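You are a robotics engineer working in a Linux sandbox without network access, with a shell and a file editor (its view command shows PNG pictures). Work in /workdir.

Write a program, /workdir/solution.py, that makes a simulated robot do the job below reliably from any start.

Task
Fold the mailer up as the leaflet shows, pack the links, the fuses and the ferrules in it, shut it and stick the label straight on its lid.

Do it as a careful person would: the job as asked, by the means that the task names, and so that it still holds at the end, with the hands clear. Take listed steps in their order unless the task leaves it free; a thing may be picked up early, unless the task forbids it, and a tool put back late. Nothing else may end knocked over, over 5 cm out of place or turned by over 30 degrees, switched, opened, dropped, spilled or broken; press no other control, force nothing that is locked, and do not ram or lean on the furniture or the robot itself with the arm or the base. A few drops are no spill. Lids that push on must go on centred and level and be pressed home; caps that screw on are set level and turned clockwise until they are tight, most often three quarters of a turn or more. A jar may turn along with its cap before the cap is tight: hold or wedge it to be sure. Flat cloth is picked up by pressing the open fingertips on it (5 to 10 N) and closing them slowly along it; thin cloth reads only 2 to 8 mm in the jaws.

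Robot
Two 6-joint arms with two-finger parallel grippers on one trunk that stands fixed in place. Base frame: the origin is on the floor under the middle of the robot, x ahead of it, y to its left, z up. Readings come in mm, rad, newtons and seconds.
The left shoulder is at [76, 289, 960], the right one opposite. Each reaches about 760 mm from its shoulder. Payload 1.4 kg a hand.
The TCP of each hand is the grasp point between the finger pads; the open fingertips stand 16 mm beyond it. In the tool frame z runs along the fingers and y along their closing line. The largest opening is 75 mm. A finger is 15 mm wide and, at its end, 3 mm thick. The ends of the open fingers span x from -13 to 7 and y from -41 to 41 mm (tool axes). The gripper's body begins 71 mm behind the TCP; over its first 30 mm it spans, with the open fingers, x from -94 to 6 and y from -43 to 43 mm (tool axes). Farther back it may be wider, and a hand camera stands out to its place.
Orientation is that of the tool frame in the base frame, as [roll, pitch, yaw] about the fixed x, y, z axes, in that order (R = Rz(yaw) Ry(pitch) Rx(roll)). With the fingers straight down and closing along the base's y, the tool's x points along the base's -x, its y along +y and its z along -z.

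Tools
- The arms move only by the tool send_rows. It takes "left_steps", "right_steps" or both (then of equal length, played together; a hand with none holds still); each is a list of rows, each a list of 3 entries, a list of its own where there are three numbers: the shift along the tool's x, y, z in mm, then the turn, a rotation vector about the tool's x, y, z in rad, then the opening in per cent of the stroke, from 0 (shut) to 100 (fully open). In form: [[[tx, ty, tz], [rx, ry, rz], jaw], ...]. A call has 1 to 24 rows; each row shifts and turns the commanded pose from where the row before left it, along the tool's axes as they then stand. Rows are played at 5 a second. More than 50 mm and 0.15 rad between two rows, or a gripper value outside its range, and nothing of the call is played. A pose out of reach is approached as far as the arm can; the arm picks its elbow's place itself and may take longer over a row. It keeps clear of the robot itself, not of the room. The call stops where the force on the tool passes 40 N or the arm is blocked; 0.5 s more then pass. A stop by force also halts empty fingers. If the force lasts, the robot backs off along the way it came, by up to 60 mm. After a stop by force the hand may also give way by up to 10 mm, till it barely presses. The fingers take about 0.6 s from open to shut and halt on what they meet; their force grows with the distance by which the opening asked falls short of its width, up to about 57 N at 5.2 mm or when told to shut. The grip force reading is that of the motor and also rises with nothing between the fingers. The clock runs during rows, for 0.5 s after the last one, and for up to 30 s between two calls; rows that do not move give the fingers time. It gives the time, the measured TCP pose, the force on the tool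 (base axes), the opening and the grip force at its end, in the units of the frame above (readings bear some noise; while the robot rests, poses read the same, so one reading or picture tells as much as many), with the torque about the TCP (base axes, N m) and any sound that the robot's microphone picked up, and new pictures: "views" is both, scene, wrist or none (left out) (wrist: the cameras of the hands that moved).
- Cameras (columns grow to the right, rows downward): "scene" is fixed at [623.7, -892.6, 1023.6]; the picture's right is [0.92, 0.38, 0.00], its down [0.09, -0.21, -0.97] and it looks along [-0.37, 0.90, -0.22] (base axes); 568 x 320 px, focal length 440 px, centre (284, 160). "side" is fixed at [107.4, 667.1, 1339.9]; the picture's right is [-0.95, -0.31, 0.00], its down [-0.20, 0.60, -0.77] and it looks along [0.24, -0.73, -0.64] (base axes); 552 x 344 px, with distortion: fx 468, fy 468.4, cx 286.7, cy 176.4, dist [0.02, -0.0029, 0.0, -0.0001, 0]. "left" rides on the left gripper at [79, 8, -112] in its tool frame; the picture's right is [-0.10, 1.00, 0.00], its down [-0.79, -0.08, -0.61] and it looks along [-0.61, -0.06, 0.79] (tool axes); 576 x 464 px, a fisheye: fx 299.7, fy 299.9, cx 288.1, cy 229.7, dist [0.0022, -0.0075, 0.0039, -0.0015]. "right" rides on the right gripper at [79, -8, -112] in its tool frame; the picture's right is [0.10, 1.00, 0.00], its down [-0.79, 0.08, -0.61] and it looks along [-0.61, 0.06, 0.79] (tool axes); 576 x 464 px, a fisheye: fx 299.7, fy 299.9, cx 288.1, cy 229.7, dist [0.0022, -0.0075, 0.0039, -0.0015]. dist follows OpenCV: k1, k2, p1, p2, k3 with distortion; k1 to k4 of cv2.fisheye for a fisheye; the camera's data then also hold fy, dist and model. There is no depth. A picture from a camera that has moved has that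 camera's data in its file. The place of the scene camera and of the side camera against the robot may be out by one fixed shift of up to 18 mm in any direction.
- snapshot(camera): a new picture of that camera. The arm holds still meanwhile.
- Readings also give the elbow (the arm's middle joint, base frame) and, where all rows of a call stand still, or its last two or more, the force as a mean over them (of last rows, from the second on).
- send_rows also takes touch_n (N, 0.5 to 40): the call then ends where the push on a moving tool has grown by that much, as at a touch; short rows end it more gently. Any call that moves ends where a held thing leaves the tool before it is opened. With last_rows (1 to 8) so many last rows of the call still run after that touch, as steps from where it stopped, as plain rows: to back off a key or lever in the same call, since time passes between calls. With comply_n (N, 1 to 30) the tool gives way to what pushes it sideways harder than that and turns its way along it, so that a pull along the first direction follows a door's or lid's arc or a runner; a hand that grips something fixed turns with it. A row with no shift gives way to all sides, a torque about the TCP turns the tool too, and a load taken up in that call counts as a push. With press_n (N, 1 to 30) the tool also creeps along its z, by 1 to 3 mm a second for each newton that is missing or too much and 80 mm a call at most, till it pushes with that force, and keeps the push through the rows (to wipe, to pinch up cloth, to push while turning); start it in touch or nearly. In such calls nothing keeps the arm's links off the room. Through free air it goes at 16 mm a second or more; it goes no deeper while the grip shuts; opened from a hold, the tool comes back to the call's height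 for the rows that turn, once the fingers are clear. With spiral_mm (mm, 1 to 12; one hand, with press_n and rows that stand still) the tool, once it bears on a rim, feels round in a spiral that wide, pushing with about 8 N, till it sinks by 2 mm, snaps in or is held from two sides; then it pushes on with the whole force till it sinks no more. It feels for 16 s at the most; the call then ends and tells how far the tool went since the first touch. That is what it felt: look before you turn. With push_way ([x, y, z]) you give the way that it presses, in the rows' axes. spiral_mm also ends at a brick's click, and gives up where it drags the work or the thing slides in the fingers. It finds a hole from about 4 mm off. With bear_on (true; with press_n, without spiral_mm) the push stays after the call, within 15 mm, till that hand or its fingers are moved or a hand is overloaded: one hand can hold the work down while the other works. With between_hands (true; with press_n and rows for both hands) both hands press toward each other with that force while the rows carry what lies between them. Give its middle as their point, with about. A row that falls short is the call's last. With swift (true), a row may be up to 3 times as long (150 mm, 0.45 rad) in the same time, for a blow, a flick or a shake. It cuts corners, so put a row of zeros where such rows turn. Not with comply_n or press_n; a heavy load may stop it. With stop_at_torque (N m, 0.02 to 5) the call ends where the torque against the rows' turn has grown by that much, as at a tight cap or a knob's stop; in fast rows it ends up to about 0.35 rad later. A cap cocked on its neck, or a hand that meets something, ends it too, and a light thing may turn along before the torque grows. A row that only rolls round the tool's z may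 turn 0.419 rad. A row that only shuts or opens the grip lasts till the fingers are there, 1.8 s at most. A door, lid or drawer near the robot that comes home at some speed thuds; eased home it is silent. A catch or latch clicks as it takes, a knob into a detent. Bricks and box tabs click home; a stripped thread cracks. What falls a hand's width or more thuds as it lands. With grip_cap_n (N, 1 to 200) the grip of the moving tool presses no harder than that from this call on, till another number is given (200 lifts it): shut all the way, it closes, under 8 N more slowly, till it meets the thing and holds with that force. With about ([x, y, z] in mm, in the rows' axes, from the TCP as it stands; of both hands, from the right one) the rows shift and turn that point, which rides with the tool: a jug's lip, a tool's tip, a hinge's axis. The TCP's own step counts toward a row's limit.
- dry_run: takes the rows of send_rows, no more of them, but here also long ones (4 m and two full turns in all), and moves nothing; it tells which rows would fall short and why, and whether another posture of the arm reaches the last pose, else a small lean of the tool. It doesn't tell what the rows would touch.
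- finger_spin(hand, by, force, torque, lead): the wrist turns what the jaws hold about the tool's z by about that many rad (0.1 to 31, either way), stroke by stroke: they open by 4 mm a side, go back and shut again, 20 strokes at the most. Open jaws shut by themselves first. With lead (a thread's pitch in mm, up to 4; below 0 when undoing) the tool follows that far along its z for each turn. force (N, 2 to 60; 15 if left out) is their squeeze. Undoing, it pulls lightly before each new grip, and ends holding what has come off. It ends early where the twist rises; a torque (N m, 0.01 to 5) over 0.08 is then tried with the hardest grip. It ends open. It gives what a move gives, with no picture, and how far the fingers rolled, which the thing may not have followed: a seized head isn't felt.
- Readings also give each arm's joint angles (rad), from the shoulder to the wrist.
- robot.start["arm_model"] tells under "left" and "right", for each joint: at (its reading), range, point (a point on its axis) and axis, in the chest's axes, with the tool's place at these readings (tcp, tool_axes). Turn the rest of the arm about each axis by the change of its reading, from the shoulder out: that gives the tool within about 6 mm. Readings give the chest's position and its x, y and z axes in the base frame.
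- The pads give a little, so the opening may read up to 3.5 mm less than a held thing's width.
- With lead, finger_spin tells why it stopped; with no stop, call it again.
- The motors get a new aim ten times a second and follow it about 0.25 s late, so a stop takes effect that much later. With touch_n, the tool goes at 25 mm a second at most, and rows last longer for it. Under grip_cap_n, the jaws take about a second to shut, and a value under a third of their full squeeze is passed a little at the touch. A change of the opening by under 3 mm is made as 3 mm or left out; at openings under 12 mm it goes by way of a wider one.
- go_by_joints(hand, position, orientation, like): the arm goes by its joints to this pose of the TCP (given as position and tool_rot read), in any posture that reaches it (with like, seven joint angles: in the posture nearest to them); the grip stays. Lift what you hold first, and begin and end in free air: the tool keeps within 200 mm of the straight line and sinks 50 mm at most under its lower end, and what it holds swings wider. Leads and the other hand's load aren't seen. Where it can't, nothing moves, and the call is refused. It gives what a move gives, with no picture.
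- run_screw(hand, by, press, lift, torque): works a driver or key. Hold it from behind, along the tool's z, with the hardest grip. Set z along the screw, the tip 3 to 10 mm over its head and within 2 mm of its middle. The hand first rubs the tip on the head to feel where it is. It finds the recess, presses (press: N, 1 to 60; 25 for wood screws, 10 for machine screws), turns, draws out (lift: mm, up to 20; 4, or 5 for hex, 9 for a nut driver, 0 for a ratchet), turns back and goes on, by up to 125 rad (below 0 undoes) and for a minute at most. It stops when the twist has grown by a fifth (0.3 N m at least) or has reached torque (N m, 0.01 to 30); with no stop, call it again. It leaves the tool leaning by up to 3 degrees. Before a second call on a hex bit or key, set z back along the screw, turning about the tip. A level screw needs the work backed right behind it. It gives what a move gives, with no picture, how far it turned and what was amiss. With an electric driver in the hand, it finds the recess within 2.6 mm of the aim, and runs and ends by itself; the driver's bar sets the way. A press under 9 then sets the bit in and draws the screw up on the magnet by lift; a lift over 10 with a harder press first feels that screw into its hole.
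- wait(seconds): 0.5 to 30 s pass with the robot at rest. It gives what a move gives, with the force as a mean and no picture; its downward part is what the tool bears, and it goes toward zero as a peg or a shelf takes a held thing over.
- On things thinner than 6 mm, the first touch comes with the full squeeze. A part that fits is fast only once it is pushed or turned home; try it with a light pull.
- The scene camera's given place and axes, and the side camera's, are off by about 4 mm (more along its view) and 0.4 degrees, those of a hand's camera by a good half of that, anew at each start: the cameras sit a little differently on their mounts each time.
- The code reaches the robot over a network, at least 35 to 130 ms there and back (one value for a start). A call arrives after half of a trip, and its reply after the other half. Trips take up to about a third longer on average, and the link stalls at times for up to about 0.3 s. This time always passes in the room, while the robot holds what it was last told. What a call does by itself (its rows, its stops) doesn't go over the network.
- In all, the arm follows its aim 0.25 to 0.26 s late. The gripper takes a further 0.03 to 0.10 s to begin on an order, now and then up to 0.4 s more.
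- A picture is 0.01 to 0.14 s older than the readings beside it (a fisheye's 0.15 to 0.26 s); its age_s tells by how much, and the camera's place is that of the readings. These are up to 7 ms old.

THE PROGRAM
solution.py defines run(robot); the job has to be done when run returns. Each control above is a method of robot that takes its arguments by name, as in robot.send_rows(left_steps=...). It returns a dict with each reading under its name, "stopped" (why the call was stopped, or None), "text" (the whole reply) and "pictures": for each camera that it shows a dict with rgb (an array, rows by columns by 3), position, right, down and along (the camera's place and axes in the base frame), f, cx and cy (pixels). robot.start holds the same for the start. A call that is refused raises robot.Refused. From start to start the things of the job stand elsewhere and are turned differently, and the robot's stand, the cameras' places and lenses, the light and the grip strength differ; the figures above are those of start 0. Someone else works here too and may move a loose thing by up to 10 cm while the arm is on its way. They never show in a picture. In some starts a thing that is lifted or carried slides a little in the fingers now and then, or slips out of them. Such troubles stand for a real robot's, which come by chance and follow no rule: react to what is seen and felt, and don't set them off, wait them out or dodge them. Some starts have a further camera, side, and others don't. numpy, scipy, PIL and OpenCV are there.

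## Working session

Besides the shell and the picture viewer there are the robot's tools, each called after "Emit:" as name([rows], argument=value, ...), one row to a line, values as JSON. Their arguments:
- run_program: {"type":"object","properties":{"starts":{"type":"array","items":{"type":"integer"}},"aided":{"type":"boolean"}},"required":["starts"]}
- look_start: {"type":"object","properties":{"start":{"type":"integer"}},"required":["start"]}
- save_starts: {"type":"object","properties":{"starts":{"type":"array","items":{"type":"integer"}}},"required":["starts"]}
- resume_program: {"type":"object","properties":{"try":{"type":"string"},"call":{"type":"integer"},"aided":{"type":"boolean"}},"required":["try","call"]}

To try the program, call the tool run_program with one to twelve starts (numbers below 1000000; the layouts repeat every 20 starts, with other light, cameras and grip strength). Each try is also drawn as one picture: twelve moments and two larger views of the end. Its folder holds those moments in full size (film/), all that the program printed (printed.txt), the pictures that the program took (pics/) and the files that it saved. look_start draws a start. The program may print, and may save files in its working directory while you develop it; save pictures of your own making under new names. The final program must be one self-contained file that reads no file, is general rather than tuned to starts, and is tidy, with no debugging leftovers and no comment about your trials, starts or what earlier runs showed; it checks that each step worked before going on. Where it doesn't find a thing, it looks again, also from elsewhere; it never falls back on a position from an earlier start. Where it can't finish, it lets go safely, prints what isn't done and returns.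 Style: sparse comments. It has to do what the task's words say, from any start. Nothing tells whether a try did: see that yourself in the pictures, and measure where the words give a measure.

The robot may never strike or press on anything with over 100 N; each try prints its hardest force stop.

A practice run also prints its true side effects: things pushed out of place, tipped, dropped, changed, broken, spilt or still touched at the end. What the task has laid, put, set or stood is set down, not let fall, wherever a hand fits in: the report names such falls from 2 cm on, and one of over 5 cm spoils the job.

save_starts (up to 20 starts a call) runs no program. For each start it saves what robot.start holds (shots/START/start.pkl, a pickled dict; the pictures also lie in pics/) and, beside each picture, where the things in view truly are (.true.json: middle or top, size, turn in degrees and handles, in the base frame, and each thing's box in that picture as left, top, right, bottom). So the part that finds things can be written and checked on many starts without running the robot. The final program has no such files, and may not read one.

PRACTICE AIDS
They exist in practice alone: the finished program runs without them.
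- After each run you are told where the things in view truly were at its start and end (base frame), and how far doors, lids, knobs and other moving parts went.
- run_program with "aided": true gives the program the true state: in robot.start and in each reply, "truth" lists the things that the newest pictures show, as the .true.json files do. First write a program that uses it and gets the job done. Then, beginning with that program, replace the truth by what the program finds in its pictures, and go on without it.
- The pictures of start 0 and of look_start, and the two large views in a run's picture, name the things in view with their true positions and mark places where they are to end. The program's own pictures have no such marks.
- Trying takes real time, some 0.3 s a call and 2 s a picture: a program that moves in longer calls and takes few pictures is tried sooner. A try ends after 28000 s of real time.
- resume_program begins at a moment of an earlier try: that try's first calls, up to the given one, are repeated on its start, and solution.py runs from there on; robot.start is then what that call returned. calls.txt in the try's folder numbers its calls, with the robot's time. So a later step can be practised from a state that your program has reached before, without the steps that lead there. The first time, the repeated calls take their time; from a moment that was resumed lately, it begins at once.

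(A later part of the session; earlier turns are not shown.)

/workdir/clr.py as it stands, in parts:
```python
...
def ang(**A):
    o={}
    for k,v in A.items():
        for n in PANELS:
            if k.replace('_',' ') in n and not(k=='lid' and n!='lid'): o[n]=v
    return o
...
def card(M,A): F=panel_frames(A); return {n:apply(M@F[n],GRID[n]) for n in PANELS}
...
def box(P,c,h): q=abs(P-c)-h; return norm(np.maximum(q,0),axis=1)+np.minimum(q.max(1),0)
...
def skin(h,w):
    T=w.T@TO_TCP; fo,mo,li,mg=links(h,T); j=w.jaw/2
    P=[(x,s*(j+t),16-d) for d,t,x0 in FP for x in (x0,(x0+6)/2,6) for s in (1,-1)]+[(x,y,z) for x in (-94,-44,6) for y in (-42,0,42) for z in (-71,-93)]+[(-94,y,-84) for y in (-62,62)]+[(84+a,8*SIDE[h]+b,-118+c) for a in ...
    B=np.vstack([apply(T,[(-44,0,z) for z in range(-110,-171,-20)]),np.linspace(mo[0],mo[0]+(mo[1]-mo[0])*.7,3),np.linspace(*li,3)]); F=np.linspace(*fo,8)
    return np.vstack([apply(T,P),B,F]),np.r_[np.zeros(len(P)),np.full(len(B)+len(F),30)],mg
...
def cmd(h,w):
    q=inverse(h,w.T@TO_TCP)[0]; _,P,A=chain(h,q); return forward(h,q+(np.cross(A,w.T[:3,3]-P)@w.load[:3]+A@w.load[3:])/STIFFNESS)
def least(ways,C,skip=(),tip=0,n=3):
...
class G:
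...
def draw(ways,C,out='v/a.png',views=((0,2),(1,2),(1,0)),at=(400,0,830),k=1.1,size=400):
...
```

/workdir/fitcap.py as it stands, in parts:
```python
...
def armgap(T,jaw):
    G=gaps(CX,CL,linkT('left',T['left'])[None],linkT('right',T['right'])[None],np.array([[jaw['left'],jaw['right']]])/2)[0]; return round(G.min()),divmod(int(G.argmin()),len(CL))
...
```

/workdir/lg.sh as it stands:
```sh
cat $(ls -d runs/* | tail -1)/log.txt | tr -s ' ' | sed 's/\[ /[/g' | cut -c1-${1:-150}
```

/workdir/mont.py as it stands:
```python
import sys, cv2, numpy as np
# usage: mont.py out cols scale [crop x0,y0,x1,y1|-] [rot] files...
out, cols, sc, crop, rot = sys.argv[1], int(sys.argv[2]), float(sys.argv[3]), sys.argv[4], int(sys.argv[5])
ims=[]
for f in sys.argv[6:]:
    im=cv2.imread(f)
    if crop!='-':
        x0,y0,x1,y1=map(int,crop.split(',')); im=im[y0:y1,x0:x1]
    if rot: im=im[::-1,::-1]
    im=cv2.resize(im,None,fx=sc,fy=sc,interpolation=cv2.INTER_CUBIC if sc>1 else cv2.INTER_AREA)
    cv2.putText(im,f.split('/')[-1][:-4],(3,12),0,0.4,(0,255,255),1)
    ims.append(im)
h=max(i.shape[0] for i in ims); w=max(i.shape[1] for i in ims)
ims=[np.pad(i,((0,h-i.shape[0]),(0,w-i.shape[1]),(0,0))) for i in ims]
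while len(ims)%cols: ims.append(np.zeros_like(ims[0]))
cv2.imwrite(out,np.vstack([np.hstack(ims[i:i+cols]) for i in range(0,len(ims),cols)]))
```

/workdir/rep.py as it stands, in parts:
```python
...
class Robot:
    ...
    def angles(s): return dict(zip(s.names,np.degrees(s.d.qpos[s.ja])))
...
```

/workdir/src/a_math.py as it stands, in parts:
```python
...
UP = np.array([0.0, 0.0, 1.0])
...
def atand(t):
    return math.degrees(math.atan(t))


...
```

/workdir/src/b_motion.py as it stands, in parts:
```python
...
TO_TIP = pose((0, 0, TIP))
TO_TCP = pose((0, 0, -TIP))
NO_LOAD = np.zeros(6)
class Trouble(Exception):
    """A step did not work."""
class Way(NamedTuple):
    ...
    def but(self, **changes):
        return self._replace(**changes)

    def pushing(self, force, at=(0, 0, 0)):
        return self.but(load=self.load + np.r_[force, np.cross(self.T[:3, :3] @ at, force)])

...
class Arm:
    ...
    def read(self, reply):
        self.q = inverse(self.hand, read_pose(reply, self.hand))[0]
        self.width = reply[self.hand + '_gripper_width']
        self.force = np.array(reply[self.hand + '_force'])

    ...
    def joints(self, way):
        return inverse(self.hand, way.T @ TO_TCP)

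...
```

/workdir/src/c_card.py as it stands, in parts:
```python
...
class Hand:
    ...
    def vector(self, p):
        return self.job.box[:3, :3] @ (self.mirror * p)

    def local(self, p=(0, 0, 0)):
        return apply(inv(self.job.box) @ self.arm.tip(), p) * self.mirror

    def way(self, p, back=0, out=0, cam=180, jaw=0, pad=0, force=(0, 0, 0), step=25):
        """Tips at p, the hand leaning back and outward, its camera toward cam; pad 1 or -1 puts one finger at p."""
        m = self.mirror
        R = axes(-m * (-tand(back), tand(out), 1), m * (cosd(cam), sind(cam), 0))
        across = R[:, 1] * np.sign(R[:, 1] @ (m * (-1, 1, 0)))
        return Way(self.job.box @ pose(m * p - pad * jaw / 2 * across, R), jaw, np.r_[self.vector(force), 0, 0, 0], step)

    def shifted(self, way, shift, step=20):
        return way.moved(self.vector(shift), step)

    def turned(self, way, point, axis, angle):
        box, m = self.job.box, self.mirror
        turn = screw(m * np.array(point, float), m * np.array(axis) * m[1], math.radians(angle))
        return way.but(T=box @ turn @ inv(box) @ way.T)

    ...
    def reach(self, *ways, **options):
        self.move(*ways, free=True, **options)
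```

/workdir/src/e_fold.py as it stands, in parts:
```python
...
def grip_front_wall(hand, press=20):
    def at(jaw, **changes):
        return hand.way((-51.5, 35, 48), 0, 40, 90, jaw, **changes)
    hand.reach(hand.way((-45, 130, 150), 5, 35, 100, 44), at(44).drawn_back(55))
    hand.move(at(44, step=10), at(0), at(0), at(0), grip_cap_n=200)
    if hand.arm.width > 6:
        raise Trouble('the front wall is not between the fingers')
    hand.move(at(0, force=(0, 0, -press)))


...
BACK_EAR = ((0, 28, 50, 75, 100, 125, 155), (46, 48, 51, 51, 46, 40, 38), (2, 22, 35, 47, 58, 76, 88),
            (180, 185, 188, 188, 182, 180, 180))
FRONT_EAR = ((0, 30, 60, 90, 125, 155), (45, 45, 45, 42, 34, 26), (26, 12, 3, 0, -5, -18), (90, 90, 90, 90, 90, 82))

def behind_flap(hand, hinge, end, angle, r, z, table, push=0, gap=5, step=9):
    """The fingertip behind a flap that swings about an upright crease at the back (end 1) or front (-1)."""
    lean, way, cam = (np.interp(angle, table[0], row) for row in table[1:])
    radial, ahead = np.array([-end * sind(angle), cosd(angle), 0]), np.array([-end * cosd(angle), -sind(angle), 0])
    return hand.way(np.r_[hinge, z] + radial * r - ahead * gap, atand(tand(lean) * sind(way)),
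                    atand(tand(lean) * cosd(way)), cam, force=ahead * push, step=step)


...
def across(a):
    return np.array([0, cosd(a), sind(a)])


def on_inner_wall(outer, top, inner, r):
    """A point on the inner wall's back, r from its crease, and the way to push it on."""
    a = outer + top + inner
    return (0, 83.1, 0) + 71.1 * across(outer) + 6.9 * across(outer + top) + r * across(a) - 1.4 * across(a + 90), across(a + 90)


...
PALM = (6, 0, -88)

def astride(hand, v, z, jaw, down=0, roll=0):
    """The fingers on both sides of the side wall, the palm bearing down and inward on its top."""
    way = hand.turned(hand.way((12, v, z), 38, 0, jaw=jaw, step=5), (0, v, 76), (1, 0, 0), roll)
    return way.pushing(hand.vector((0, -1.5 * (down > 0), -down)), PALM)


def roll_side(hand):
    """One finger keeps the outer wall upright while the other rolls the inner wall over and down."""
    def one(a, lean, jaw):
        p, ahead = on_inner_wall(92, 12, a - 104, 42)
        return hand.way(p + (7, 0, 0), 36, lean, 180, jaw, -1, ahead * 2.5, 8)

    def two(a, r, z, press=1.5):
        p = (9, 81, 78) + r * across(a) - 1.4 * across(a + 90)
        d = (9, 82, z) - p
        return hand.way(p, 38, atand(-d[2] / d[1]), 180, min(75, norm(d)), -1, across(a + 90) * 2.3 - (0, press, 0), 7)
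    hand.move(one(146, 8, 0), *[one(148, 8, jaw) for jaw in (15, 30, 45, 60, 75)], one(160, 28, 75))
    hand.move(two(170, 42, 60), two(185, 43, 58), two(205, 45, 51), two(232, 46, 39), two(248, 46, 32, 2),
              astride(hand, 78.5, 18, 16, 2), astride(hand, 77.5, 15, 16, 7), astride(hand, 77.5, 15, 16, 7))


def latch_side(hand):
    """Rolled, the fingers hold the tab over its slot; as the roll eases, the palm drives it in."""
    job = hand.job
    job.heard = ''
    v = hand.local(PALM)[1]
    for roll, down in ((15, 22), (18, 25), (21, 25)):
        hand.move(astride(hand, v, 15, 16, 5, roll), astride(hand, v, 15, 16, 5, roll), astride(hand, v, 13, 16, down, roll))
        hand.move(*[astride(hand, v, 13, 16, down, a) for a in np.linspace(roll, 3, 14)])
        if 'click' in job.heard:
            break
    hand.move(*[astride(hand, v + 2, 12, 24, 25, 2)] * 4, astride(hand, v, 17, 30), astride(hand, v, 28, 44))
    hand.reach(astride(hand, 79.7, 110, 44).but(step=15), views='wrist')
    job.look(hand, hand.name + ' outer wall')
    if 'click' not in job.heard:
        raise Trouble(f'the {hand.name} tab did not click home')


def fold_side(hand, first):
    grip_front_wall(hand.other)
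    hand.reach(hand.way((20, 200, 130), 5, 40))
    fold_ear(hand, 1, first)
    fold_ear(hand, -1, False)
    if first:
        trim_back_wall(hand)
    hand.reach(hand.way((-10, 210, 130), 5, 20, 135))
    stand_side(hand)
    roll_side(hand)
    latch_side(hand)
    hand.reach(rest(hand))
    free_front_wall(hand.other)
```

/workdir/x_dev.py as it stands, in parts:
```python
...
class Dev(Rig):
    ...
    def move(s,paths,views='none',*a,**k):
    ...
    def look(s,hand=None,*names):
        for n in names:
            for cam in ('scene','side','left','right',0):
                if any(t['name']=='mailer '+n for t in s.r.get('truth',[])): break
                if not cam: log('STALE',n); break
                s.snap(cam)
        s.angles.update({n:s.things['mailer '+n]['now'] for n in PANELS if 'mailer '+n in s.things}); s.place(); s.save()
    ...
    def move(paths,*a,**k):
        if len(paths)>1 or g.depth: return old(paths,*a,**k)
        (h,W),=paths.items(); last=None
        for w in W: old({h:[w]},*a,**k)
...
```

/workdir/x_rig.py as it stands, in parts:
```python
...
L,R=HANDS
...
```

Emit:
resume_program(try="082_start16", call=97, aided=true)

```text
start 16: the program ran to its end; ended at 428 s after 47 calls; force stops 0; side effects: mb box front is still touched; picture: runs/083_start16/film.png
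truly, at the start (base frame, mm): mailer middle [324.0, 10.0, 721.0], turned -87.0 degrees; links middle [565.0, -179.0, 737.0], turned -4.0 degrees; mailer inside top [328.0, 10.0, 723.0], turned -87.0 degrees; fuses middle [560.0, -257.0, 737.0], turned -4.0 degrees; ferrules middle [554.0, -334.0, 737.0], turned -4.0 degrees; label middle [441.0, 424.0, 795.0], turned -91.0 degrees; mailer left outer wall middle [318.0, 129.0, 721.0], turned to -0.0 degrees (shut 90.0, open 0.0); mailer left wall top middle [316.0, 168.0, 721.0], turned to -0.0 degrees (shut 90.0, open 0.0); mailer left back ear middle [404.0, 117.0, 721.0], turned to 0.0 degrees (shut 90.0, open 0.0); mailer left front ear middle [233.0, 109.0, 721.0], turned to -0.0 degrees (shut 90.0, open 0.0); mailer left inner wall middle [314.0, 206.0, 721.0], turned to -0.0 degrees (shut 90.0, open 0.0); mailer back wall middle [411.0, 15.0, 721.0], turned to -0.0 degrees (shut 90.0, open 0.0); mailer front wall middle [237.0, 6.0, 721.0], turned to 0.0 degrees (shut 90.0, open 0.0); mailer left lid wing middle [491.0, 117.0, 721.0], turned to 0.0 degrees (shut 90.0, open 0.0); mailer lid middle [496.0, 19.0, 721.0], turned to -0.0 degrees (shut 90.0, open 0.0); mailer right outer wall middle [330.0, -109.0, 721.0], turned to -0.0 degrees (shut 90.0, open 0.0)
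truly, at the end (base frame, mm): mailer middle [388.0, -3.0, 724.0], turned -96.0 degrees; links middle [565.0, -179.0, 737.0], turned -4.0 degrees; fuses middle [560.0, -257.0, 737.0], turned -4.0 degrees; ferrules middle [554.0, -334.0, 737.0], turned -4.0 degrees; label middle [441.0, 424.0, 795.0], turned -91.0 degrees; mailer front wall middle [335.0, 2.0, 757.0], turned to 90.0 degrees (shut 90.0, open 0.0); mailer left inner wall middle [394.0, 91.0, 795.0], turned to 73.6 degrees (shut 90.0, open 0.0); mailer right wall top middle [377.0, -82.0, 795.0], turned to 86.6 degrees (shut 90.0, open 0.0); mailer right inner wall middle [379.0, -79.0, 760.0], turned to 92.8 degrees (shut 90.0, open 0.0); mailer left lid wing middle [446.0, 90.0, 846.0], turned to 0.3 degrees (shut 90.0, open 0.0); mailer right outer wall middle [378.0, -86.0, 759.0], turned to 89.6 degrees (shut 90.0, open 0.0); mailer left wall top middle [398.0, 124.0, 783.0], turned to 39.3 degrees (shut 90.0, open 0.0); mailer left front ear middle [366.0, 81.0, 756.0], turned to 87.1 degrees (shut 90.0, open 0.0); mailer left back ear middle [423.0, 74.0, 759.0], turned to 89.5 degrees (shut 90.0, open 0.0); mailer lid middle [437.0, -8.0, 847.0], turned to -1.0 degrees (shut 90.0, open 0.0); mailer left outer wall middle [397.0, 102.0, 752.0], turned to 51.6 degrees (shut 90.0, open 0.0)
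truly, parts that move: mailer left outer wall turns from 90 (shut) to 0 (open) degrees: -0 at the start, -0 to 90.4 on the way, 51.6 at the end; mailer left wall top turns from 90 (shut) to 0 (open) degrees: -0 at the start, -0.6 to 70.5 on the way, 39.3 at the end; mailer left back ear turns from 90 (shut) to 0 (open) degrees: 0 at the start, -23.5 to 153 on the way, 89.5 at the end; mailer left front ear turns from 90 (shut) to 0 (open) degrees: -0 at the start, -14.5 to 147 on the way, 87.1 at the end; mailer left inner wall turns from 90 (shut) to 0 (open) degrees: -0 at the start, -0 to 130.5 on the way, 73.6 at the end; mailer back wall turns from 90 (shut) to 0 (open) degrees: -0 at the start, -0 to 89.3 on the way, 89.2 at the end; mailer front wall turns from 90 (shut) to 0 (open) degrees: 0 at the start, 0 to 90.9 on the way, 90 at the end; mailer left lid wing turns from 90 (shut) to 0 (open) degrees: 0 at the start, 0 to 0.3 on the way, 0.3 at the end
```

```bash
cd /workdir && ./lg.sh
```

```text
98 run r e1,0,-3 F-4,1,-1
99 free_front_wall l e-4,2,-4 F-2,0,2
100 free_front_wall l e-4,2,1 F-3,-1,-2
101 grip_front_wall r e-2,1,1 F1,0,2
102 grip_front_wall r e0,0,1 F-2,-1,2
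103 grip_front_wall r e-4,5,-3 F0,0,20
104 fold_side l e-3,2,-5 F1,1,0
105 fold_ear l e-2,4,-4 F1,1,1
107 fold_ear l e2,-5,2 F-4,4,2 box3,-1,-2,0 back=86 LbackE=152
109 fold_ear l e-1,0,6 F0,-1,-3 box3,-1,-2,0 LbackE=91
110 fold_ear l e-5,-2,0 F-1,0,2
 ! 111 the left forearm leant on something, up to 11 N
111 fold_ear l e14,8,-1 F2,6,2 box6,-6,-4,2 LfrontE=144
 ! 112 the left forearm leant on something, up to 11 N
 ! 113 the left forearm leant on something, up to 10 N
113 fold_ear l e5,-2,-5 F-2,-1,-1 box2,-6,-2,0 LfrontE=87
114 fold_side l e1,1,-2 F-2,0,-1 back=89
115 stand_side l e0,3,-1 F-2,1,0
116 pin l e-1,2,-1 F-1,0,1
117 pin l e-3,2,-2 F1,-1,6
118 pin l e-3,2,-2 F-2,13,6 r e0,6,-2 F-1,-5,20
119 pin l e-2,-5,-3 F0,2,0 Louter=4 Ltop=12 Linner=61
120 pin l e0,-3,2 F0,1,-1 r e0,7,-2 F-1,-1,20 Ltop=-1 Linner=28
121 stand_side l e-1,7,1 F0,3,1 Louter=-0
123 stand_side l e0,-5,2 F-1,2,1 Louter=86 Ltop=10 Linner=55
124 roll_side l e-6,-5,-1 F-1,0,4 tip1,68,75 palm-49,102,138 w75 tab22.7 Louter=81 Linner=77
 ! 125 stopped in row 12 (left hand): the held thing left the tool; the commanded pose is now the measured one
 ! 127 stopped in row 8 (left hand): the held thing left the tool; the commanded pose is now the measured one
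129 roll_side l e-1,-1,1 F-2,5,9 tip11,76,16 palm-48,77,81 w16 tab69.1 box2,2,1,0 LfrontE=90 Louter=90 Ltop=51 Linner=122
130 latch_side l e0,-11,-3 F0,4,22 tip12,82,12 palm-46,68,77 w18 tab76.7 box3,1,0,0 Ltop=63 Linner=117
 ! 131 stopped in row 6 (left hand): the held thing left the tool; the commanded pose is now the measured one
133 latch_side l e4,-4,0 F2,-3,16 tip16,76,14 palm-44,73,78 w15 tab71.6 box5,1,0,0 Ltop=70 Linner=106
134 latch_side l e3,-15,-5 F0,6,24 tip15,81,11 palm-43,66,76 w18 tab76.8 box6,0,-1,0 Linner=111
 ! 135 stopped in row 7 (left hand): the held thing left the tool; the commanded pose is now the measured one
137 latch_side l e2,-4,-2 F2,-3,18 tip14,76,11 palm-45,72,76 w15 tab74.6 box7,-1,-1,0
138 latch_side l e3,-20,-6 F0,8,24 tip15,79,11 palm-44,63,75 w20 tab76.7 box7,-2,-1,0
 ! 139 stopped in row 9 (left hand): the held thing left the tool; the commanded pose is now the measured one
141 latch_side l e2,-7,-2 F4,-2,15 tip14,73,11 palm-45,71,76 w16 tab71.7 box9,-3,-2,2 Linner=106
142 latch_side l e-2,-12,0 F0,1,-2 tip10,65,28 palm-47,69,95 w44 tab43.0 box9,-3,-2,2 Ltop=51 Linner=100
143 latch_side l e-1,-12,2 F-1,0,-1 tip11,68,112 palm-46,73,178 w44 tab14.2 box9,-3,-2,2 LfrontE=87 Ltop=39 Linner=74
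144 snap box9,-3,-2,2 Louter=52
TROUBLE the left tab did not click home
```

```bash
cd /workdir && cat > t.py <<'E'
from clr import *
from fitcap import armgap
g=G(373,8,0,front_wall=90,back_wall=90); L,R=g.hands.values()
def gp(a,b): return armgap({LEFT:a.T@TO_TCP,RIGHT:b.T@TO_TCP},{LEFT:a.jaw,RIGHT:b.jaw})
for hv,hz,hb,ho in ((35,48,0,40),(32,52,0,50),(28,54,0,56),(32,52,-8,50),(32,52,8,50)):
    H=R.way((-51.5,hv,hz),hb,ho,90,0)
    print((hv,hz,hb,ho),[gp(behind_flap(L,(-51.5,79.9),-1,e,30,15,FRONT_EAR),H) for e in (90,125,152)],[gp(behind_flap(L,(51.5,79.9),1,e,30,15,BACK_EAR),H)[0] for e in (125,152)],[gp(astride(L,77,15,16,0,r),H) for r in (0,8,17)], round(R.arm.joints(H)[1],2))
E
python3 t.py; python3 -c "
import pickle,numpy as np; np.set_printoptions(precision=0,suppress=True); x,l=pickle.load(open('/workdir/st/caps.pkl','rb')); print(np.c_[range(len(l)),l,x.reshape(-1,7)])"
```

```text
(35, 48, 0, 40) [(80, (7, 7)), (51, (7, 7)), (31, (5, 7))] [53, 23] [(32, (3, 7)), (14, (3, 7)), (-8, (3, 7))] 0.79
(32, 52, 0, 50) [(99, (7, 7)), (69, (7, 7)), (51, (5, 7))] [52, 36] [(41, (8, 10)), (27, (3, 7)), (4, (3, 7))] 0.69
(28, 54, 0, 56) [(105, (10, 10)), (77, (7, 7)), (60, (5, 7))] [48, 35] [(36, (8, 10)), (32, (8, 10)), (13, (3, 7))] 0.63
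(32, 52, -8, 50) [(99, (7, 7)), (70, (7, 7)), (49, (5, 7))] [52, 37] [(41, (8, 10)), (28, (3, 7)), (6, (3, 7))] 0.75
(32, 52, 8, 50) [(98, (7, 7)), (68, (7, 7)), (53, (5, 7))] [52, 35] [(40, (8, 10)), (24, (3, 7)), (2, (3, 7))] 0.58
[[   0.    2.  146.   39. 1280.  335.   -6. 1288.   42.]
 [   1.    2.   80.   -0. 1224.  140.    0. 1284.   35.]
 [   2.    3.  338.   -7. 1259.  387.   -4. 1357.   27.]
 [   3.    3.  391.    5. 1325.  407.    4. 1355.   31.]
 [   4.    4.  405.   -9. 1298.  425.   -1. 1271.   20.]
 [   5.    5. -100.    2. -109.  -84.  -16. -118.    1.]
 [   6.    5.  -40.  -46.  -79.  -24.   30.  -81.    4.]
 [   7.    5.  -91.  -65.  -57.  -97.   57.  -72.    3.]
 [   8.    5.   -3.  -69.  -58.   23.   27.  -74.    1.]
 [   9.    5.   96.    4. -127.   16.   -0. -108.    5.]
 [  10.    6.    4.   14.   29.  -30.    5.  -46.    3.]
 [  11.    7.   -4.   -2.   -0.  -22.   27.  -66.    1.]]
```

```bash
cd /workdir && cat > t.py <<'E'
from clr import *
g=G(374,8,0,front_wall=90,back_wall=89,right_back_ear=90,right_front_ear=90,right_outer=90,right_wall_top=90,right_inner=90,left_back_ear=90); L,R=g.hands.values()
H=R.way((-51.5,35,48),0,40,90,0); C=card(g.box,g.angles)
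for e in (60,90,125,152):
    w=behind_flap(L,(-51.5,79.9),-1,e,30,15,FRONT_EAR); print(e,least({LEFT:w,RIGHT:H},C,('left front ear','front wall','bottom','outer'),n=4))
draw([(LEFT,w),(RIGHT,H)],C,at=(360,0,870),k=1,size=420)
E
python3 t.py; ls runs/083*/film; python3 mont.py v/b.png 3 0.72 - 1 $(ls runs/083*/pics/*left.png | head -2);  python3 mont.py v/c.png 1 1 - 0 v/a.png v/b.png; cp v/c.png v/a.png; grep -n "^11[0-3] " runs/083*/calls.txt
```

```text
60 Rfinger/Rwall top:9 Rmotor/tuck:21 Lpalm/Lwing:24 Lfinger/Lback ear:31
90 Rfinger/Rwall top:9 Lpalm/Lwing:12 Lfinger/Lback ear:20 Rmotor/tuck:21
125 Lmotor/tuck:-5 Lpalm/lid:7 Rfinger/Rwall top:9 Lfinger/Lback ear:14
152 Lmotor/tuck:-22 Rfinger/Rwall top:9 Lfinger/Lback ear:15 Lpalm/lid:15
00_268s.png
01_284s.png
02_300s.png
03_300s.png
04_322s.png
05_345s.png
06_364s.png
07_386s.png
08_407s.png
09_407s.png
10_428s.png
11_428s.png
110:110 331.1 s send_rows
111:111 336.3 s send_rows
112:112 344.8 s wait
113:113 347.8 s send_rows
```

View /workdir/v/a.png

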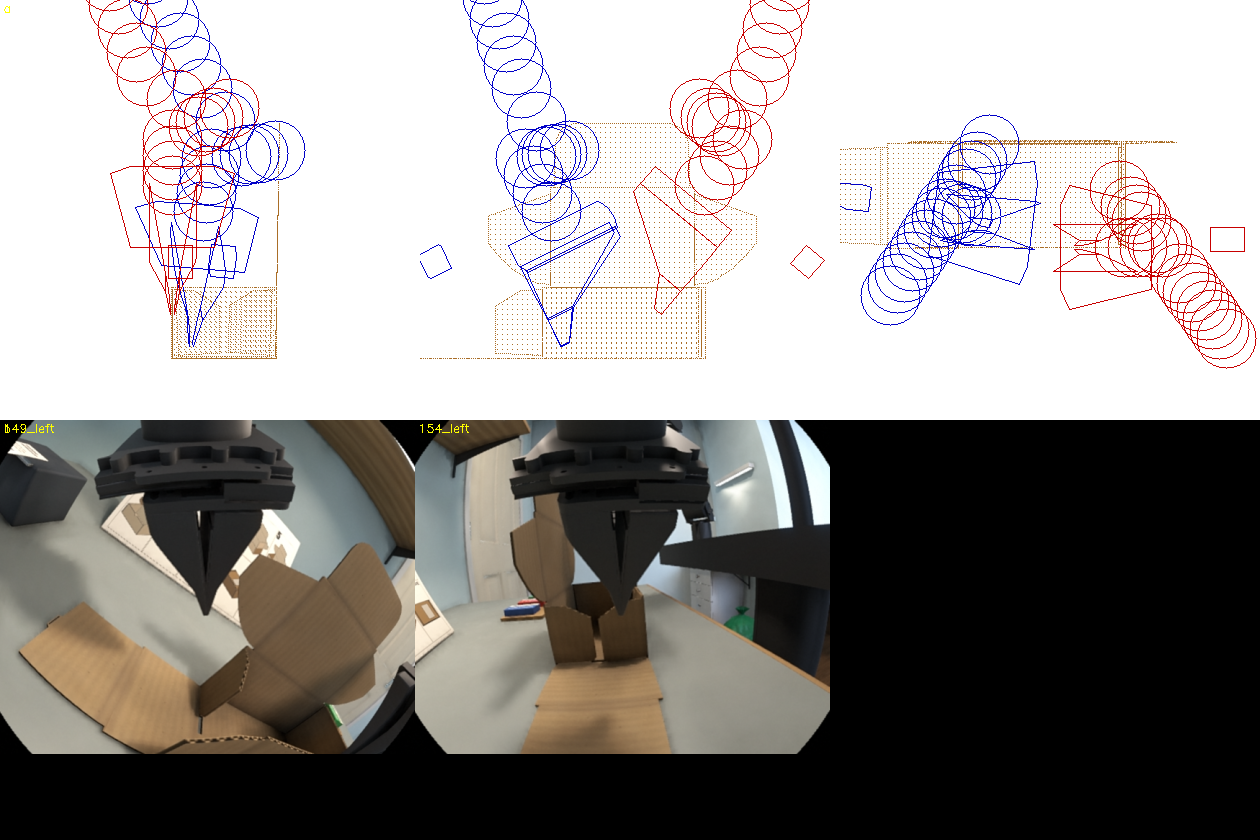

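```bash
cd /workdir && cat > t.py <<'E'
from clr import *
A=dict(front_wall=90,back_wall=89,right_back_ear=90,right_front_ear=90,right_outer=90,right_wall_top=90,right_inner=90,left_back_ear=97)
gs=[G(x,y,yaw,**A) for x,y,yaw in ((374,8,0),(374,-60,-4),(374,70,4))]
def hw(g): return g.hands[RIGHT].way((-51.5,32,51),0,48,90,0)
for e in (90,125,152):
  for lean,way,cam in ((42,0,90),(42,8,90),(34,-5,90),(40,0,90),(40,-8,85),(45,-5,85),(38,4,90),(45,3,85),(48,0,80)):
    T=((0,180),(lean,)*2,(way,)*2,(cam,)*2); o=[]
    for g in gs:
        g.angles['left front ear']=e; C=card(g.box,g.angles); w=behind_flap(g.hands[LEFT],(-51.5,79.9),-1,e,30,15,T); o.append(least({LEFT:w},C,('left front ear','bottom','outer'),n=2))
    print(e,lean,way,cam,' | '.join(o))
g=gs[0]; L,R=g.hands.values(); g.angles.update(ang(left_ear=90,left_outer=90,left_wall_top=70,left_inner=110)); C=card(g.box,g.angles)
for b,u,z in ((38,18,13),(42,24,16),(45,28,19)):
    for F in (0,25):
        w=L.way((u,77,z),b,0,jaw=16).pushing(-UP*F,PALM); c=w.but(T=cmd(LEFT,w)@TO_TIP,load=NO_LOAD); Q,rad,mg=skin(LEFT,c)
        print(b,F,least({LEFT:w,RIGHT:hw(g)},C,('left o','left i','left w','ear'),n=4),'cmd slab',round((box(Q,(72,0,825),(100,400,35))-rad)[:-8].min()),round(mg,2))
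E
python3 t.py | sed 's/Lfinger/f/g;s/Lmotor/m/g;s/Lpalm/p/g'
```

```text
90 42 0 90 p/Lwing:12 f/front:20 | p/Lwing:12 f/front:20 | p/Lwing:12 f/front:20
90 42 8 90 f/front:13 p/Lwing:27 | f/front:13 p/Lwing:27 | f/front:13 p/Lwing:27
90 34 -5 90 p/Lwing:4 m/tuck:16 | p/Lwing:4 m/tuck:10 | p/Lwing:4 f/Lback ear:18
90 40 0 90 p/Lwing:12 f/front:18 | p/Lwing:12 f/front:18 | p/Lwing:12 f/front:18
90 40 -8 85 p/Lwing:5 f/Lback ear:20 | p/Lwing:5 f/Lback ear:20 | p/Lwing:5 m/Lwing:19
90 45 -5 85 p/Lwing:10 f/front:23 | p/Lwing:10 f/front:23 | p/Lwing:10 m/Lwing:22
90 38 4 90 f/front:14 p/Lwing:18 | f/front:14 p/Lwing:18 | f/front:14 p/Lwing:18
90 45 3 85 f/front:17 p/Lwing:27 | f/front:17 p/Lwing:27 | f/front:17 p/Lwing:27
90 48 0 80 f/front:20 Lcamera/Linner:27 | f/front:20 Lcamera/Linner:27 | f/front:20 Lcamera/Linner:27
125 42 0 90 f/front:10 p/Lwing:14 | f/front:10 p/Lwing:14 | f/front:10 p/Lwing:14
125 42 8 90 f/front:2 p/Lwing:29 | f/front:2 p/Lwing:29 | f/front:2 p/Lwing:29
125 34 -5 90 m/tuck:-5 p/lid:7 | m/tuck:-6 p/lid:7 | m/tuck:2 p/lid:7
125 40 0 90 f/front:10 p/lid:14 | f/front:10 p/lid:14 | f/front:10 p/lid:14
125 40 -8 85 p/Lwing:8 f/front:14 | p/Lwing:8 m/tuck:9 | p/Lwing:8 f/front:14
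125 45 -5 85 f/front:13 p/Lwing:13 | f/front:13 p/Lwing:13 | f/front:13 p/Lwing:13
125 38 4 90 f/front:6 m/tuck:17 | f/front:6 m/tuck:17 | f/front:6 m/tuck:18
125 45 3 85 f/front:4 p/Lwing:30 | f/front:4 p/Lwing:30 | f/front:4 p/Lwing:30
125 48 0 80 f/front:3 Lcamera/Linner:26 | f/front:3 Lcamera/Linner:26 | f/front:3 m/Lwing:24
152 42 0 90 f/front:-1 m/tuck:17 | f/front:-1 m/tuck:17 | f/front:-1 m/tuck:19
152 42 8 90 f/front:-9 p/front:26 | f/front:-9 p/front:26 | f/front:-9 p/front:26
152 34 -5 90 m/tuck:-6 f/front:1 | m/tuck:-6 f/front:1 | m/tuck:-6 f/front:1
152 40 0 90 f/front:-2 m/tuck:13 | f/front:-2 m/tuck:13 | f/front:-2 m/tuck:13
152 40 -8 85 m/tuck:1 f/front:3 | m/tuck:1 f/front:3 | f/front:3 m/tuck:7
152 45 -5 85 f/front:2 m/tuck:20 | f/front:2 m/tuck:18 | f/front:2 m/Lwing:16
152 38 4 90 f/front:-5 m/tuck:16 | f/front:-5 m/tuck:17 | f/front:-5 m/tuck:16
152 45 3 85 f/front:-7 p/front:28 | f/front:-7 p/front:28 | f/front:-7 p/front:28
152 48 0 80 f/front:-7 Lcamera/Linner:26 | f/front:-7 Lcamera/Linner:26 | f/front:-7 Lcamera/Linner:26
38 0 Rfinger/front:-1 f/lid:7 p/front:12 arms:27 cmd slab 54 0.8
38 25 Rfinger/front:-1 f/lid:7 p/front:12 m/tuck:28 cmd slab 14 0.74
42 0 Rfinger/front:-1 f/lid:10 p/front:12 arms:27 cmd slab 58 0.76
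42 25 Rfinger/front:-1 f/lid:10 p/front:12 Rmotor/tuck:32 cmd slab 21 0.7
45 0 Rfinger/front:-1 p/front:12 f/Lwing:13 arms:28 cmd slab 61 0.73
45 25 Rfinger/front:-1 p/front:12 f/Lwing:13 Rmotor/tuck:32 cmd slab 27 0.67
```

```bash
cd /workdir && python3 - <<'E'
p='src/e_fold.py'; s=open(p).read()
s=s.replace("FRONT_EAR = ((0, 30, 60, 90, 125, 155), (45, 45, 45, 42, 34, 26), (26, 12, 3, 0, -5, -18), (90, 90, 90, 90, 90, 82))","FRONT_EAR = ((0, 30, 60, 90, 125, 155), (45, 45, 45, 45, 45, 45), (26, 13, 6, 3, -2, -5), (90, 90, 88, 86, 85, 85))")
s=s.replace("hand.way((-51.5, 35, 48), 0, 40, 90, jaw, **changes)","hand.way((-51.5, 32, 51), 0, 48, 90, jaw, **changes)")
s=s.replace("hand.way((-45, 130, 150), 5, 35, 100, 44)","hand.way((-50, 130, 140), 5, 40, 100, 44)")
a=s.index('def astride'); b=s.index('def fold_side')
s=s[:a]+'''def astride(hand, v, z, jaw, down=0, roll=0):
    """The fingers on both sides of the side wall, the palm bearing down and inward on its top."""
    way = hand.turned(hand.way((24, v, z), 43, 0, jaw=jaw, step=5), (0, v, 76), (1, 0, 0), roll)
    return way.pushing(hand.vector((0, -1.5 * (down > 0), -down)), PALM)


def roll_side(hand):
    """One finger keeps the outer wall upright while the other rolls the inner wall over and down."""
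    def one(a, lean, jaw):
        p, ahead = on_inner_wall(92, 12, a - 104, 42)
        return hand.way(p + (9, 0, 0), 39, lean, 180, jaw, -1, ahead * 2.5, 8)

    def two(a, r, z, u, press=1.5):
        p = (u, 81, 78) + r * across(a) - 1.4 * across(a + 90)
        d = (u, 82, z) - p
        return hand.way(p, 42, atand(-d[2] / d[1]), 180, min(75, norm(d)), -1, across(a + 90) * 2.3 - (0, press, 0), 7)
    hand.move(one(146, 8, 0), *[one(148, 8, jaw) for jaw in (15, 30, 45, 60, 75)], one(160, 28, 75))
    hand.move(two(170, 42, 60, 14), two(185, 43, 58, 16), two(205, 45, 51, 19), two(232, 45, 40, 22), two(248, 45, 33, 23, 2),
              astride(hand, 78.5, 22, 16, 2), astride(hand, 77.5, 19, 16, 7), astride(hand, 77.5, 19, 16, 7))


def latch_side(hand):
    """Rolled, the fingers hold the tab over its slot; as the roll eases, the palm drives it in."""
    job = hand.job
    job.heard = ''
    v = hand.local(PALM)[1]
    for roll, down in ((17, 22), (19, 25), (21, 25)):
        hand.move(astride(hand, v, 19, 16, 5, roll), astride(hand, v, 19, 16, 5, roll), astride(hand, v, 17, 16, down, roll))
        hand.move(*[astride(hand, v, 17, 16, down, a) for a in np.linspace(roll, 7, 16)])
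        if 'click' in job.heard:
            break
    hand.move(*[astride(hand, v + 2, 16, 24, 25, 2)] * 4, astride(hand, v, 21, 30), astride(hand, v, 32, 44))
    hand.reach(hand.shifted(astride(hand, 79.7, 32, 44), (-15, 0, 80), 15), views='wrist')
    job.look(hand, hand.name + ' outer wall')
    if 'click' not in job.heard:
        raise Trouble(f'the {hand.name} tab did not click home')


'''+s[b:]
open(p,'w').write(s)
E
python3 b.py 16 "g.look(); fold_side(L, False)" 083 100
```

```text
(no output)
```

Emit:
resume_program(try="083_start16", call=100, aided=true)

```text
start 16: the program ran to its end; ended at 433 s after 46 calls; force stops 0; side effects: none; picture: runs/084_start16/film.png
truly, at the start (base frame, mm): mailer middle [324.0, 10.0, 721.0], turned -87.0 degrees; links middle [565.0, -179.0, 737.0], turned -4.0 degrees; mailer inside top [328.0, 10.0, 723.0], turned -87.0 degrees; fuses middle [560.0, -257.0, 737.0], turned -4.0 degrees; ferrules middle [554.0, -334.0, 737.0], turned -4.0 degrees; label middle [441.0, 424.0, 795.0], turned -91.0 degrees; mailer left outer wall middle [318.0, 129.0, 721.0], turned to -0.0 degrees (shut 90.0, open 0.0); mailer left wall top middle [316.0, 168.0, 721.0], turned to -0.0 degrees (shut 90.0, open 0.0); mailer left back ear middle [404.0, 117.0, 721.0], turned to 0.0 degrees (shut 90.0, open 0.0); mailer left front ear middle [233.0, 109.0, 721.0], turned to -0.0 degrees (shut 90.0, open 0.0); mailer left inner wall middle [314.0, 206.0, 721.0], turned to -0.0 degrees (shut 90.0, open 0.0); mailer back wall middle [411.0, 15.0, 721.0], turned to -0.0 degrees (shut 90.0, open 0.0); mailer front wall middle [237.0, 6.0, 721.0], turned to 0.0 degrees (shut 90.0, open 0.0); mailer left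 lid wing middle [491.0, 117.0, 721.0], turned to 0.0 degrees (shut 90.0, open 0.0); mailer lid middle [496.0, 19.0, 721.0], turned to -0.0 degrees (shut 90.0, open 0.0); mailer right outer wall middle [330.0, -109.0, 721.0], turned to -0.0 degrees (shut 90.0, open 0.0)
truly, at the end (base frame, mm): mailer middle [389.0, -5.0, 721.0], turned -94.0 degrees; links middle [565.0, -179.0, 737.0], turned -4.0 degrees; mailer inside top [393.0, -5.0, 723.0], turned -94.0 degrees; fuses middle [560.0, -257.0, 737.0], turned -4.0 degrees; ferrules middle [554.0, -334.0, 737.0], turned -4.0 degrees; label middle [441.0, 424.0, 795.0], turned -91.0 degrees; mailer left lid wing middle [449.0, 89.0, 842.0], turned to -0.7 degrees (shut 90.0, open 0.0); mailer right lid wing middle [435.0, -106.0, 842.0], turned to 0.8 degrees (shut 90.0, open 0.0); mailer left wall top middle [394.0, 75.0, 793.0], turned to 83.5 degrees (shut 90.0, open 0.0); mailer right wall top middle [383.0, -85.0, 793.0], turned to 86.6 degrees (shut 90.0, open 0.0); mailer left outer wall middle [394.0, 78.0, 757.0], turned to 89.6 degrees (shut 90.0, open 0.0); mailer left front ear middle [366.0, 77.0, 755.0], turned to 89.5 degrees (shut 90.0, open 0.0); mailer left inner wall middle [394.0, 71.0, 759.0], turned to 95.9 degrees (shut 90.0, open 0.0); mailer left back ear middle [423.0, 73.0, 756.0], turned to 89.5 degrees (shut 90.0, open 0.0); mailer right outer wall middle [383.0, -88.0, 757.0], turned to 89.6 degrees (shut 90.0, open 0.0); mailer right inner wall middle [383.0, -81.0, 758.0], turned to 92.9 degrees (shut 90.0, open 0.0)
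truly, parts that move: mailer left outer wall turns from 90 (shut) to 0 (open) degrees: -0 at the start, -0 to 90.4 on the way, 89.6 at the end; mailer left wall top turns from 90 (shut) to 0 (open) degrees: -0 at the start, -0.6 to 83.6 on the way, 83.5 at the end; mailer left back ear turns from 90 (shut) to 0 (open) degrees: 0 at the start, -23.5 to 153.6 on the way, 89.5 at the end; mailer left front ear turns from 90 (shut) to 0 (open) degrees: -0 at the start, -14.5 to 171.6 on the way, 89.5 at the end; mailer left inner wall turns from 90 (shut) to 0 (open) degrees: -0 at the start, -0 to 123.5 on the way, 95.9 at the end; mailer back wall turns from 90 (shut) to 0 (open) degrees: -0 at the start, -0 to 89.5 on the way, 89.5 at the end; mailer front wall turns from 90 (shut) to 0 (open) degrees: 0 at the start, 0 to 90.2 on the way, 90.2 at the end; mailer left lid wing turns from 90 (shut) to 0 (open) degrees: 0 at the start, -0.7 to 0 on the way, -0.7 at the end
```

```bash
cd /workdir && ./lg.sh
```

```text
101 grip_front_wall r e-5,2,0 F-2,-1,1
102 grip_front_wall r e2,-1,3 F0,0,1 box4,0,0,0
103 grip_front_wall r e-2,4,-3 F-1,0,20 box4,0,0,0
104 fold_side l e-3,2,-4 F-4,-1,0 box4,0,0,0
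105 fold_ear l e-2,4,-3 F0,1,1 box4,0,0,0
107 fold_ear l e1,-7,2 F-4,4,2 box4,-1,-1,0 LbackE=153
109 fold_ear l e-2,-1,5 F0,0,-4 box4,-1,-1,0 LbackE=91
110 fold_ear l e-5,-2,1 F1,1,2
111 fold_ear l e-5,1,-6 F1,1,0 LfrontE=172
113 fold_ear l e6,0,-6 F-1,-1,-2
114 snap
115 snap
116 snap
117 snap LfrontE=102
118 fold_side l e2,-1,-2 F-2,-1,0
119 stand_side l e1,3,-1 F-1,0,1
120 pin l e-2,2,0 F0,-1,2
121 pin l e-1,2,-2 F-1,0,5
122 pin l e-1,3,-2 F-1,14,6 r e-1,2,-1 F1,-2,19
123 pin l e0,-4,-2 F1,3,0 Louter=4 Ltop=12 Linner=61
124 pin l e0,-2,2 F0,1,-1 r e-1,3,-2 F0,-1,20 Ltop=-1 Linner=28
125 stand_side l e1,8,0 F2,4,0 Louter=-0
127 stand_side l e0,-6,2 F-2,2,0 Louter=87 Ltop=10 Linner=53
128 roll_side l e-7,-6,-1 F1,0,2 tip2,67,75 palm-52,101,136 w75 tab22.0 Louter=82 Linner=77
129 roll_side l e-7,-3,1 F-4,4,11 tip17,75,20 palm-46,75,81 w15 tab69.2 LfrontE=90 Louter=90 Ltop=50 Linner=124
130 latch_side l e-7,-13,-5 F-3,3,27 tip17,80,15 palm-45,66,75 w18 tab76.6 box2,-1,-1,0 Ltop=70 Linner=110
 ! 131 stopped in row 10 (left hand): the held thing left the tool; the commanded pose is now the measured one
133 latch_side l e-2,-8,0 F0,-2,18 tip22,74,17 palm-42,69,77 w16 tab74.6 box4,-2,-1,0
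134 latch_side l e-3,-16,-6 F-3,7,28 tip21,79,14 palm-42,64,74 w19 tab76.8 box4,-2,-1,0
 ! 135 stopped in row 10 (left hand): the held thing left the tool; the commanded pose is now the measured one
137 latch_side l e-2,-12,-1 F2,1,19 tip22,70,16 palm-42,66,76 w16 tab75.1 box9,-5,-2,1
138 latch_side l e1,-25,-6 F-1,5,27 tip25,71,15 palm-39,57,73 w19 tab76.7 box11,-10,-2,0 Ltop=78 Linner=102
 ! 139 heard: click
 ! 139 stopped in row 11 (left hand): the held thing left the tool; the commanded pose is now the measured one
141 latch_side l e0,-16,-3 F3,-3,14 tip24,66,15 palm-41,64,74 w16 tab75.5 box13,-12,-3,2 Ltop=83 Linner=96
142 latch_side l e-6,-10,-2 F0,0,-3 tip18,65,30 palm-45,69,92 w44 tab75.5 box13,-12,-3,3
143 latch_side l e-1,-11,0 F2,-1,-2 tip8,68,112 palm-55,72,174 w44 tab75.5 box13,-12,-3,3
144 fold_side l e2,0,-2 F-4,0,0 box0,0,0,3
145 free_front_wall r e-2,3,-2 F-1,-1,0 box-2,0,0,0
146 free_front_wall r e-1,2,3 F-2,1,0 box-2,0,0,0
```

```bash
cd /workdir && cat > tab.py <<'E'
import pickle,math,glob,sys
s=lambda a:math.sin(math.radians(a)); c=lambda a:math.cos(math.radians(a)); h=sys.argv[2]
S=pickle.load(open(glob.glob(f'runs/{sys.argv[1]}*/states.pkl')[0],'rb')); last=0
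for n in sorted(S):
    T=pickle.loads(S[n])['things']; o,t,i=[T[f'mailer {h} {k}']['now'] for k in ('outer wall','wall top','inner wall')]
    a=o+t+i; v=83.1+71.1*c(o)+6.9*c(o+t); z=71.1*s(o)+6.9*s(o+t)
    if t>55 and (o,t,i)!=last: print(f'{n}:({o},{t},{i}) %.2f/%.2f'%(v+72*c(a),z+72*s(a)),end='; ')
    last=o,t,i
print()
E
for a in "069 left" "075 right" "082 right" "083 left" "084 left"; do echo $a; python3 tab.py $a; done; python3 mont.py v/a.png 3 1.5 150,60,430,300 1 $(ls runs/069*/pics/*left.png | tail -5 | head -3) $(ls runs/082*/pics/*right.png | head -2) $(ls runs/083*/pics/*left.png | tail -1)
```

```text
069 left
122:(90.3,56.1,120.4) 72.96/3.03; 123:(90.2,56.2,117.3) 69.20/3.35; 124:(90.3,58.6,118.5) 73.55/2.74; 125:(90.4,60.8,118.9) 76.68/2.42; 126:(90.3,80.4,98.9) 75.42/0.22; 127:(90.3,89.6,90.7) 76.58/-0.88; 128:(90.3,94.1,86.2) 76.60/-1.43; 129:(89.6,93.2,86.2) 75.45/-1.23; 
075 right
165:(89.4,73.2,99.9) 67.86/1.78; 166:(89.6,71.4,102.9) 69.42/1.75; 167:(89.6,71.7,102.7) 69.53/1.70; 168:(89.8,69.7,106.1) 71.36/1.73; 169:(89.9,63.9,111.4) 71.01/2.40; 170:(89.9,63.6,111.7) 71.02/2.43; 171:(89.7,80.9,99.4) 76.66/0.23; 172:(89.7,81.3,98.1) 75.53/0.19; 174:(89.7,81.1,98.3) 75.53/0.21; 
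082 right
92:(90.4,69.6,110.5) 76.75/1.46; 95:(89.9,84.0,96.3) 76.61/-0.17; 96:(89.6,86.7,92.7) 75.45/-0.45; 
083 left
130:(90.3,63.2,116.6) 76.68/2.18; 133:(89.6,70.5,105.5) 71.58/1.66; 134:(90.4,69.3,110.8) 76.76/1.49; 137:(89.8,69.9,108.5) 74.62/1.53; 138:(90.4,70.2,109.9) 76.72/1.39; 141:(89.6,70.4,105.7) 71.71/1.66; 
084 left
130:(90.4,70.4,109.6) 76.59/1.37; 133:(89.9,69.8,108.6) 74.62/1.53; 134:(90.4,71.7,108.5) 76.79/1.22; 137:(89.9,69.8,109.0) 75.12/1.51; 138:(90.4,77.9,102.4) 76.73/0.50; 141:(89.6,83.0,96.4) 75.50/-0.00; 142:(89.6,83.6,95.8) 75.49/-0.07; 145:(89.6,83.6,95.9) 75.61/-0.08; 146:(89.6,83.5,95.9) 75.49/-0.06; 
```

```bash
cd /workdir && python3 - <<'E'
p='src/e_fold.py'; s=open(p).read()
s=s.replace('''def astride(hand, v, z, jaw, down=0, roll=0):
    """The fingers on both sides of the side wall, the palm bearing down and inward on its top."""''','''def astride(hand, v, z, jaw, down=0, roll=0, pry=0):
    """The fingers on both sides of the side wall, the palm on its rim, the inner fingertip prying outward."""''')
s=s.replace("return way.pushing(hand.vector((0, -1.5 * (down > 0), -down)), PALM)","return way.pushing(hand.vector((0, -1.5 * (down > 0) - pry, -down)), PALM).pushing(hand.vector((0, pry, 0)))")
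a=s.index('def latch_side'); b=s.index('    hand.reach(hand.shifted(astride(hand, 79.7, 32')
s=s[:a]+'''def latch_side(hand):
    """The palm presses the rim while the tab is slid over its narrow slot, outward and then back."""
    job = hand.job
    job.heard = ''
    v = hand.local(PALM)[1]

    def sweep(rows, *stages):
        steps = np.vstack([np.linspace(a, b, rows) for a, b in zip(stages, stages[1:])])
        hand.move(*[astride(hand, v, 17, *step) for step in steps])
    for pry, down in ((11, 22), (15, 24), (19, 24)):
        sweep(7, (16, 7, 7, 0), (16, down, 8, 0), (16, down, 10, pry / 2), (16, down, 12, pry))
        if 'click' not in job.heard:
            sweep(7, (16, down, 12, pry), (20, down, 12, 0), (23, 8, 10, 0), (23, down, 10, 0))
        if 'click' in job.heard:
            break
    hand.move(*[astride(hand, v + 2, 16, 26, 25, 3)] * 6, astride(hand, v, 21, 30), astride(hand, v, 32, 44))
'''+s[b:]
open(p,'w').write(s)
E
python3 b.py 16 "g.keepon=1; latch_side(L)" 084 129
```

```text
(no output)
```

Emit:
resume_program(try="084_start16", call=129, aided=true)

```text
start 16: the program ran to its end; ended at 413 s after 8 calls; force stops 0; side effects: mb box front is still touched; picture: runs/085_start16/film.png
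truly, at the start (base frame, mm): mailer middle [324.0, 10.0, 721.0], turned -87.0 degrees; links middle [565.0, -179.0, 737.0], turned -4.0 degrees; mailer inside top [328.0, 10.0, 723.0], turned -87.0 degrees; fuses middle [560.0, -257.0, 737.0], turned -4.0 degrees; ferrules middle [554.0, -334.0, 737.0], turned -4.0 degrees; label middle [441.0, 424.0, 795.0], turned -91.0 degrees; mailer left outer wall middle [318.0, 129.0, 721.0], turned to -0.0 degrees (shut 90.0, open 0.0); mailer left wall top middle [316.0, 168.0, 721.0], turned to -0.0 degrees (shut 90.0, open 0.0); mailer left back ear middle [404.0, 117.0, 721.0], turned to 0.0 degrees (shut 90.0, open 0.0); mailer left front ear middle [233.0, 109.0, 721.0], turned to -0.0 degrees (shut 90.0, open 0.0); mailer left inner wall middle [314.0, 206.0, 721.0], turned to -0.0 degrees (shut 90.0, open 0.0); mailer back wall middle [411.0, 15.0, 721.0], turned to -0.0 degrees (shut 90.0, open 0.0); mailer front wall middle [237.0, 6.0, 721.0], turned to 0.0 degrees (shut 90.0, open 0.0); mailer left lid wing middle [491.0, 117.0, 721.0], turned to 0.0 degrees (shut 90.0, open 0.0); mailer lid middle [496.0, 19.0, 721.0], turned to -0.0 degrees (shut 90.0, open 0.0); mailer right outer wall middle [330.0, -109.0, 721.0], turned to -0.0 degrees (shut 90.0, open 0.0)
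truly, at the end (base frame, mm): mailer middle [381.0, 6.0, 722.0], turned -92.0 degrees; links middle [565.0, -179.0, 737.0], turned -4.0 degrees; fuses middle [560.0, -257.0, 737.0], turned -4.0 degrees; ferrules middle [554.0, -334.0, 737.0], turned -4.0 degrees; label middle [441.0, 424.0, 795.0], turned -91.0 degrees; mailer front wall middle [329.0, 7.0, 757.0], turned to 89.5 degrees (shut 90.0, open 0.0); mailer left wall top middle [383.0, 86.0, 792.0], turned to 92.1 degrees (shut 90.0, open 0.0); mailer left lid wing middle [438.0, 102.0, 842.0], turned to -0.7 degrees (shut 90.0, open 0.0); mailer right wall top middle [378.0, -74.0, 793.0], turned to 86.6 degrees (shut 90.0, open 0.0); mailer right inner wall middle [378.0, -71.0, 758.0], turned to 92.8 degrees (shut 90.0, open 0.0); mailer right outer wall middle [378.0, -78.0, 757.0], turned to 89.6 degrees (shut 90.0, open 0.0); mailer left inner wall middle [383.0, 82.0, 758.0], turned to 87.3 degrees (shut 90.0, open 0.0); mailer left outer wall middle [383.0, 89.0, 757.0], turned to 89.6 degrees (shut 90.0, open 0.0); mailer left front ear middle [354.0, 87.0, 756.0], turned to 89.5 degrees (shut 90.0, open 0.0); mailer lid middle [435.0, 4.0, 843.0], turned to -1.2 degrees (shut 90.0, open 0.0); mailer back wall middle [433.0, 4.0, 757.0], turned to 89.4 degrees (shut 90.0, open 0.0)
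truly, parts that move: mailer left outer wall turns from 90 (shut) to 0 (open) degrees: -0 at the start, -0 to 90.4 on the way, 89.6 at the end; mailer left wall top turns from 90 (shut) to 0 (open) degrees: -0 at the start, -0.6 to 92.1 on the way, 92.1 at the end; mailer left back ear turns from 90 (shut) to 0 (open) degrees: 0 at the start, -23.5 to 153.6 on the way, 89.5 at the end; mailer left front ear turns from 90 (shut) to 0 (open) degrees: -0 at the start, -14.5 to 171.6 on the way, 89.5 at the end; mailer left inner wall turns from 90 (shut) to 0 (open) degrees: -0 at the start, -0 to 123.5 on the way, 87.3 at the end; mailer back wall turns from 90 (shut) to 0 (open) degrees: -0 at the start, -0 to 89.4 on the way, 89.4 at the end; mailer front wall turns from 90 (shut) to 0 (open) degrees: 0 at the start, 0 to 90 on the way, 89.5 at the end; mailer left lid wing turns from 90 (shut) to 0 (open) degrees: 0 at the start, -0.7 to 0 on the way, -0.7 at the end
```

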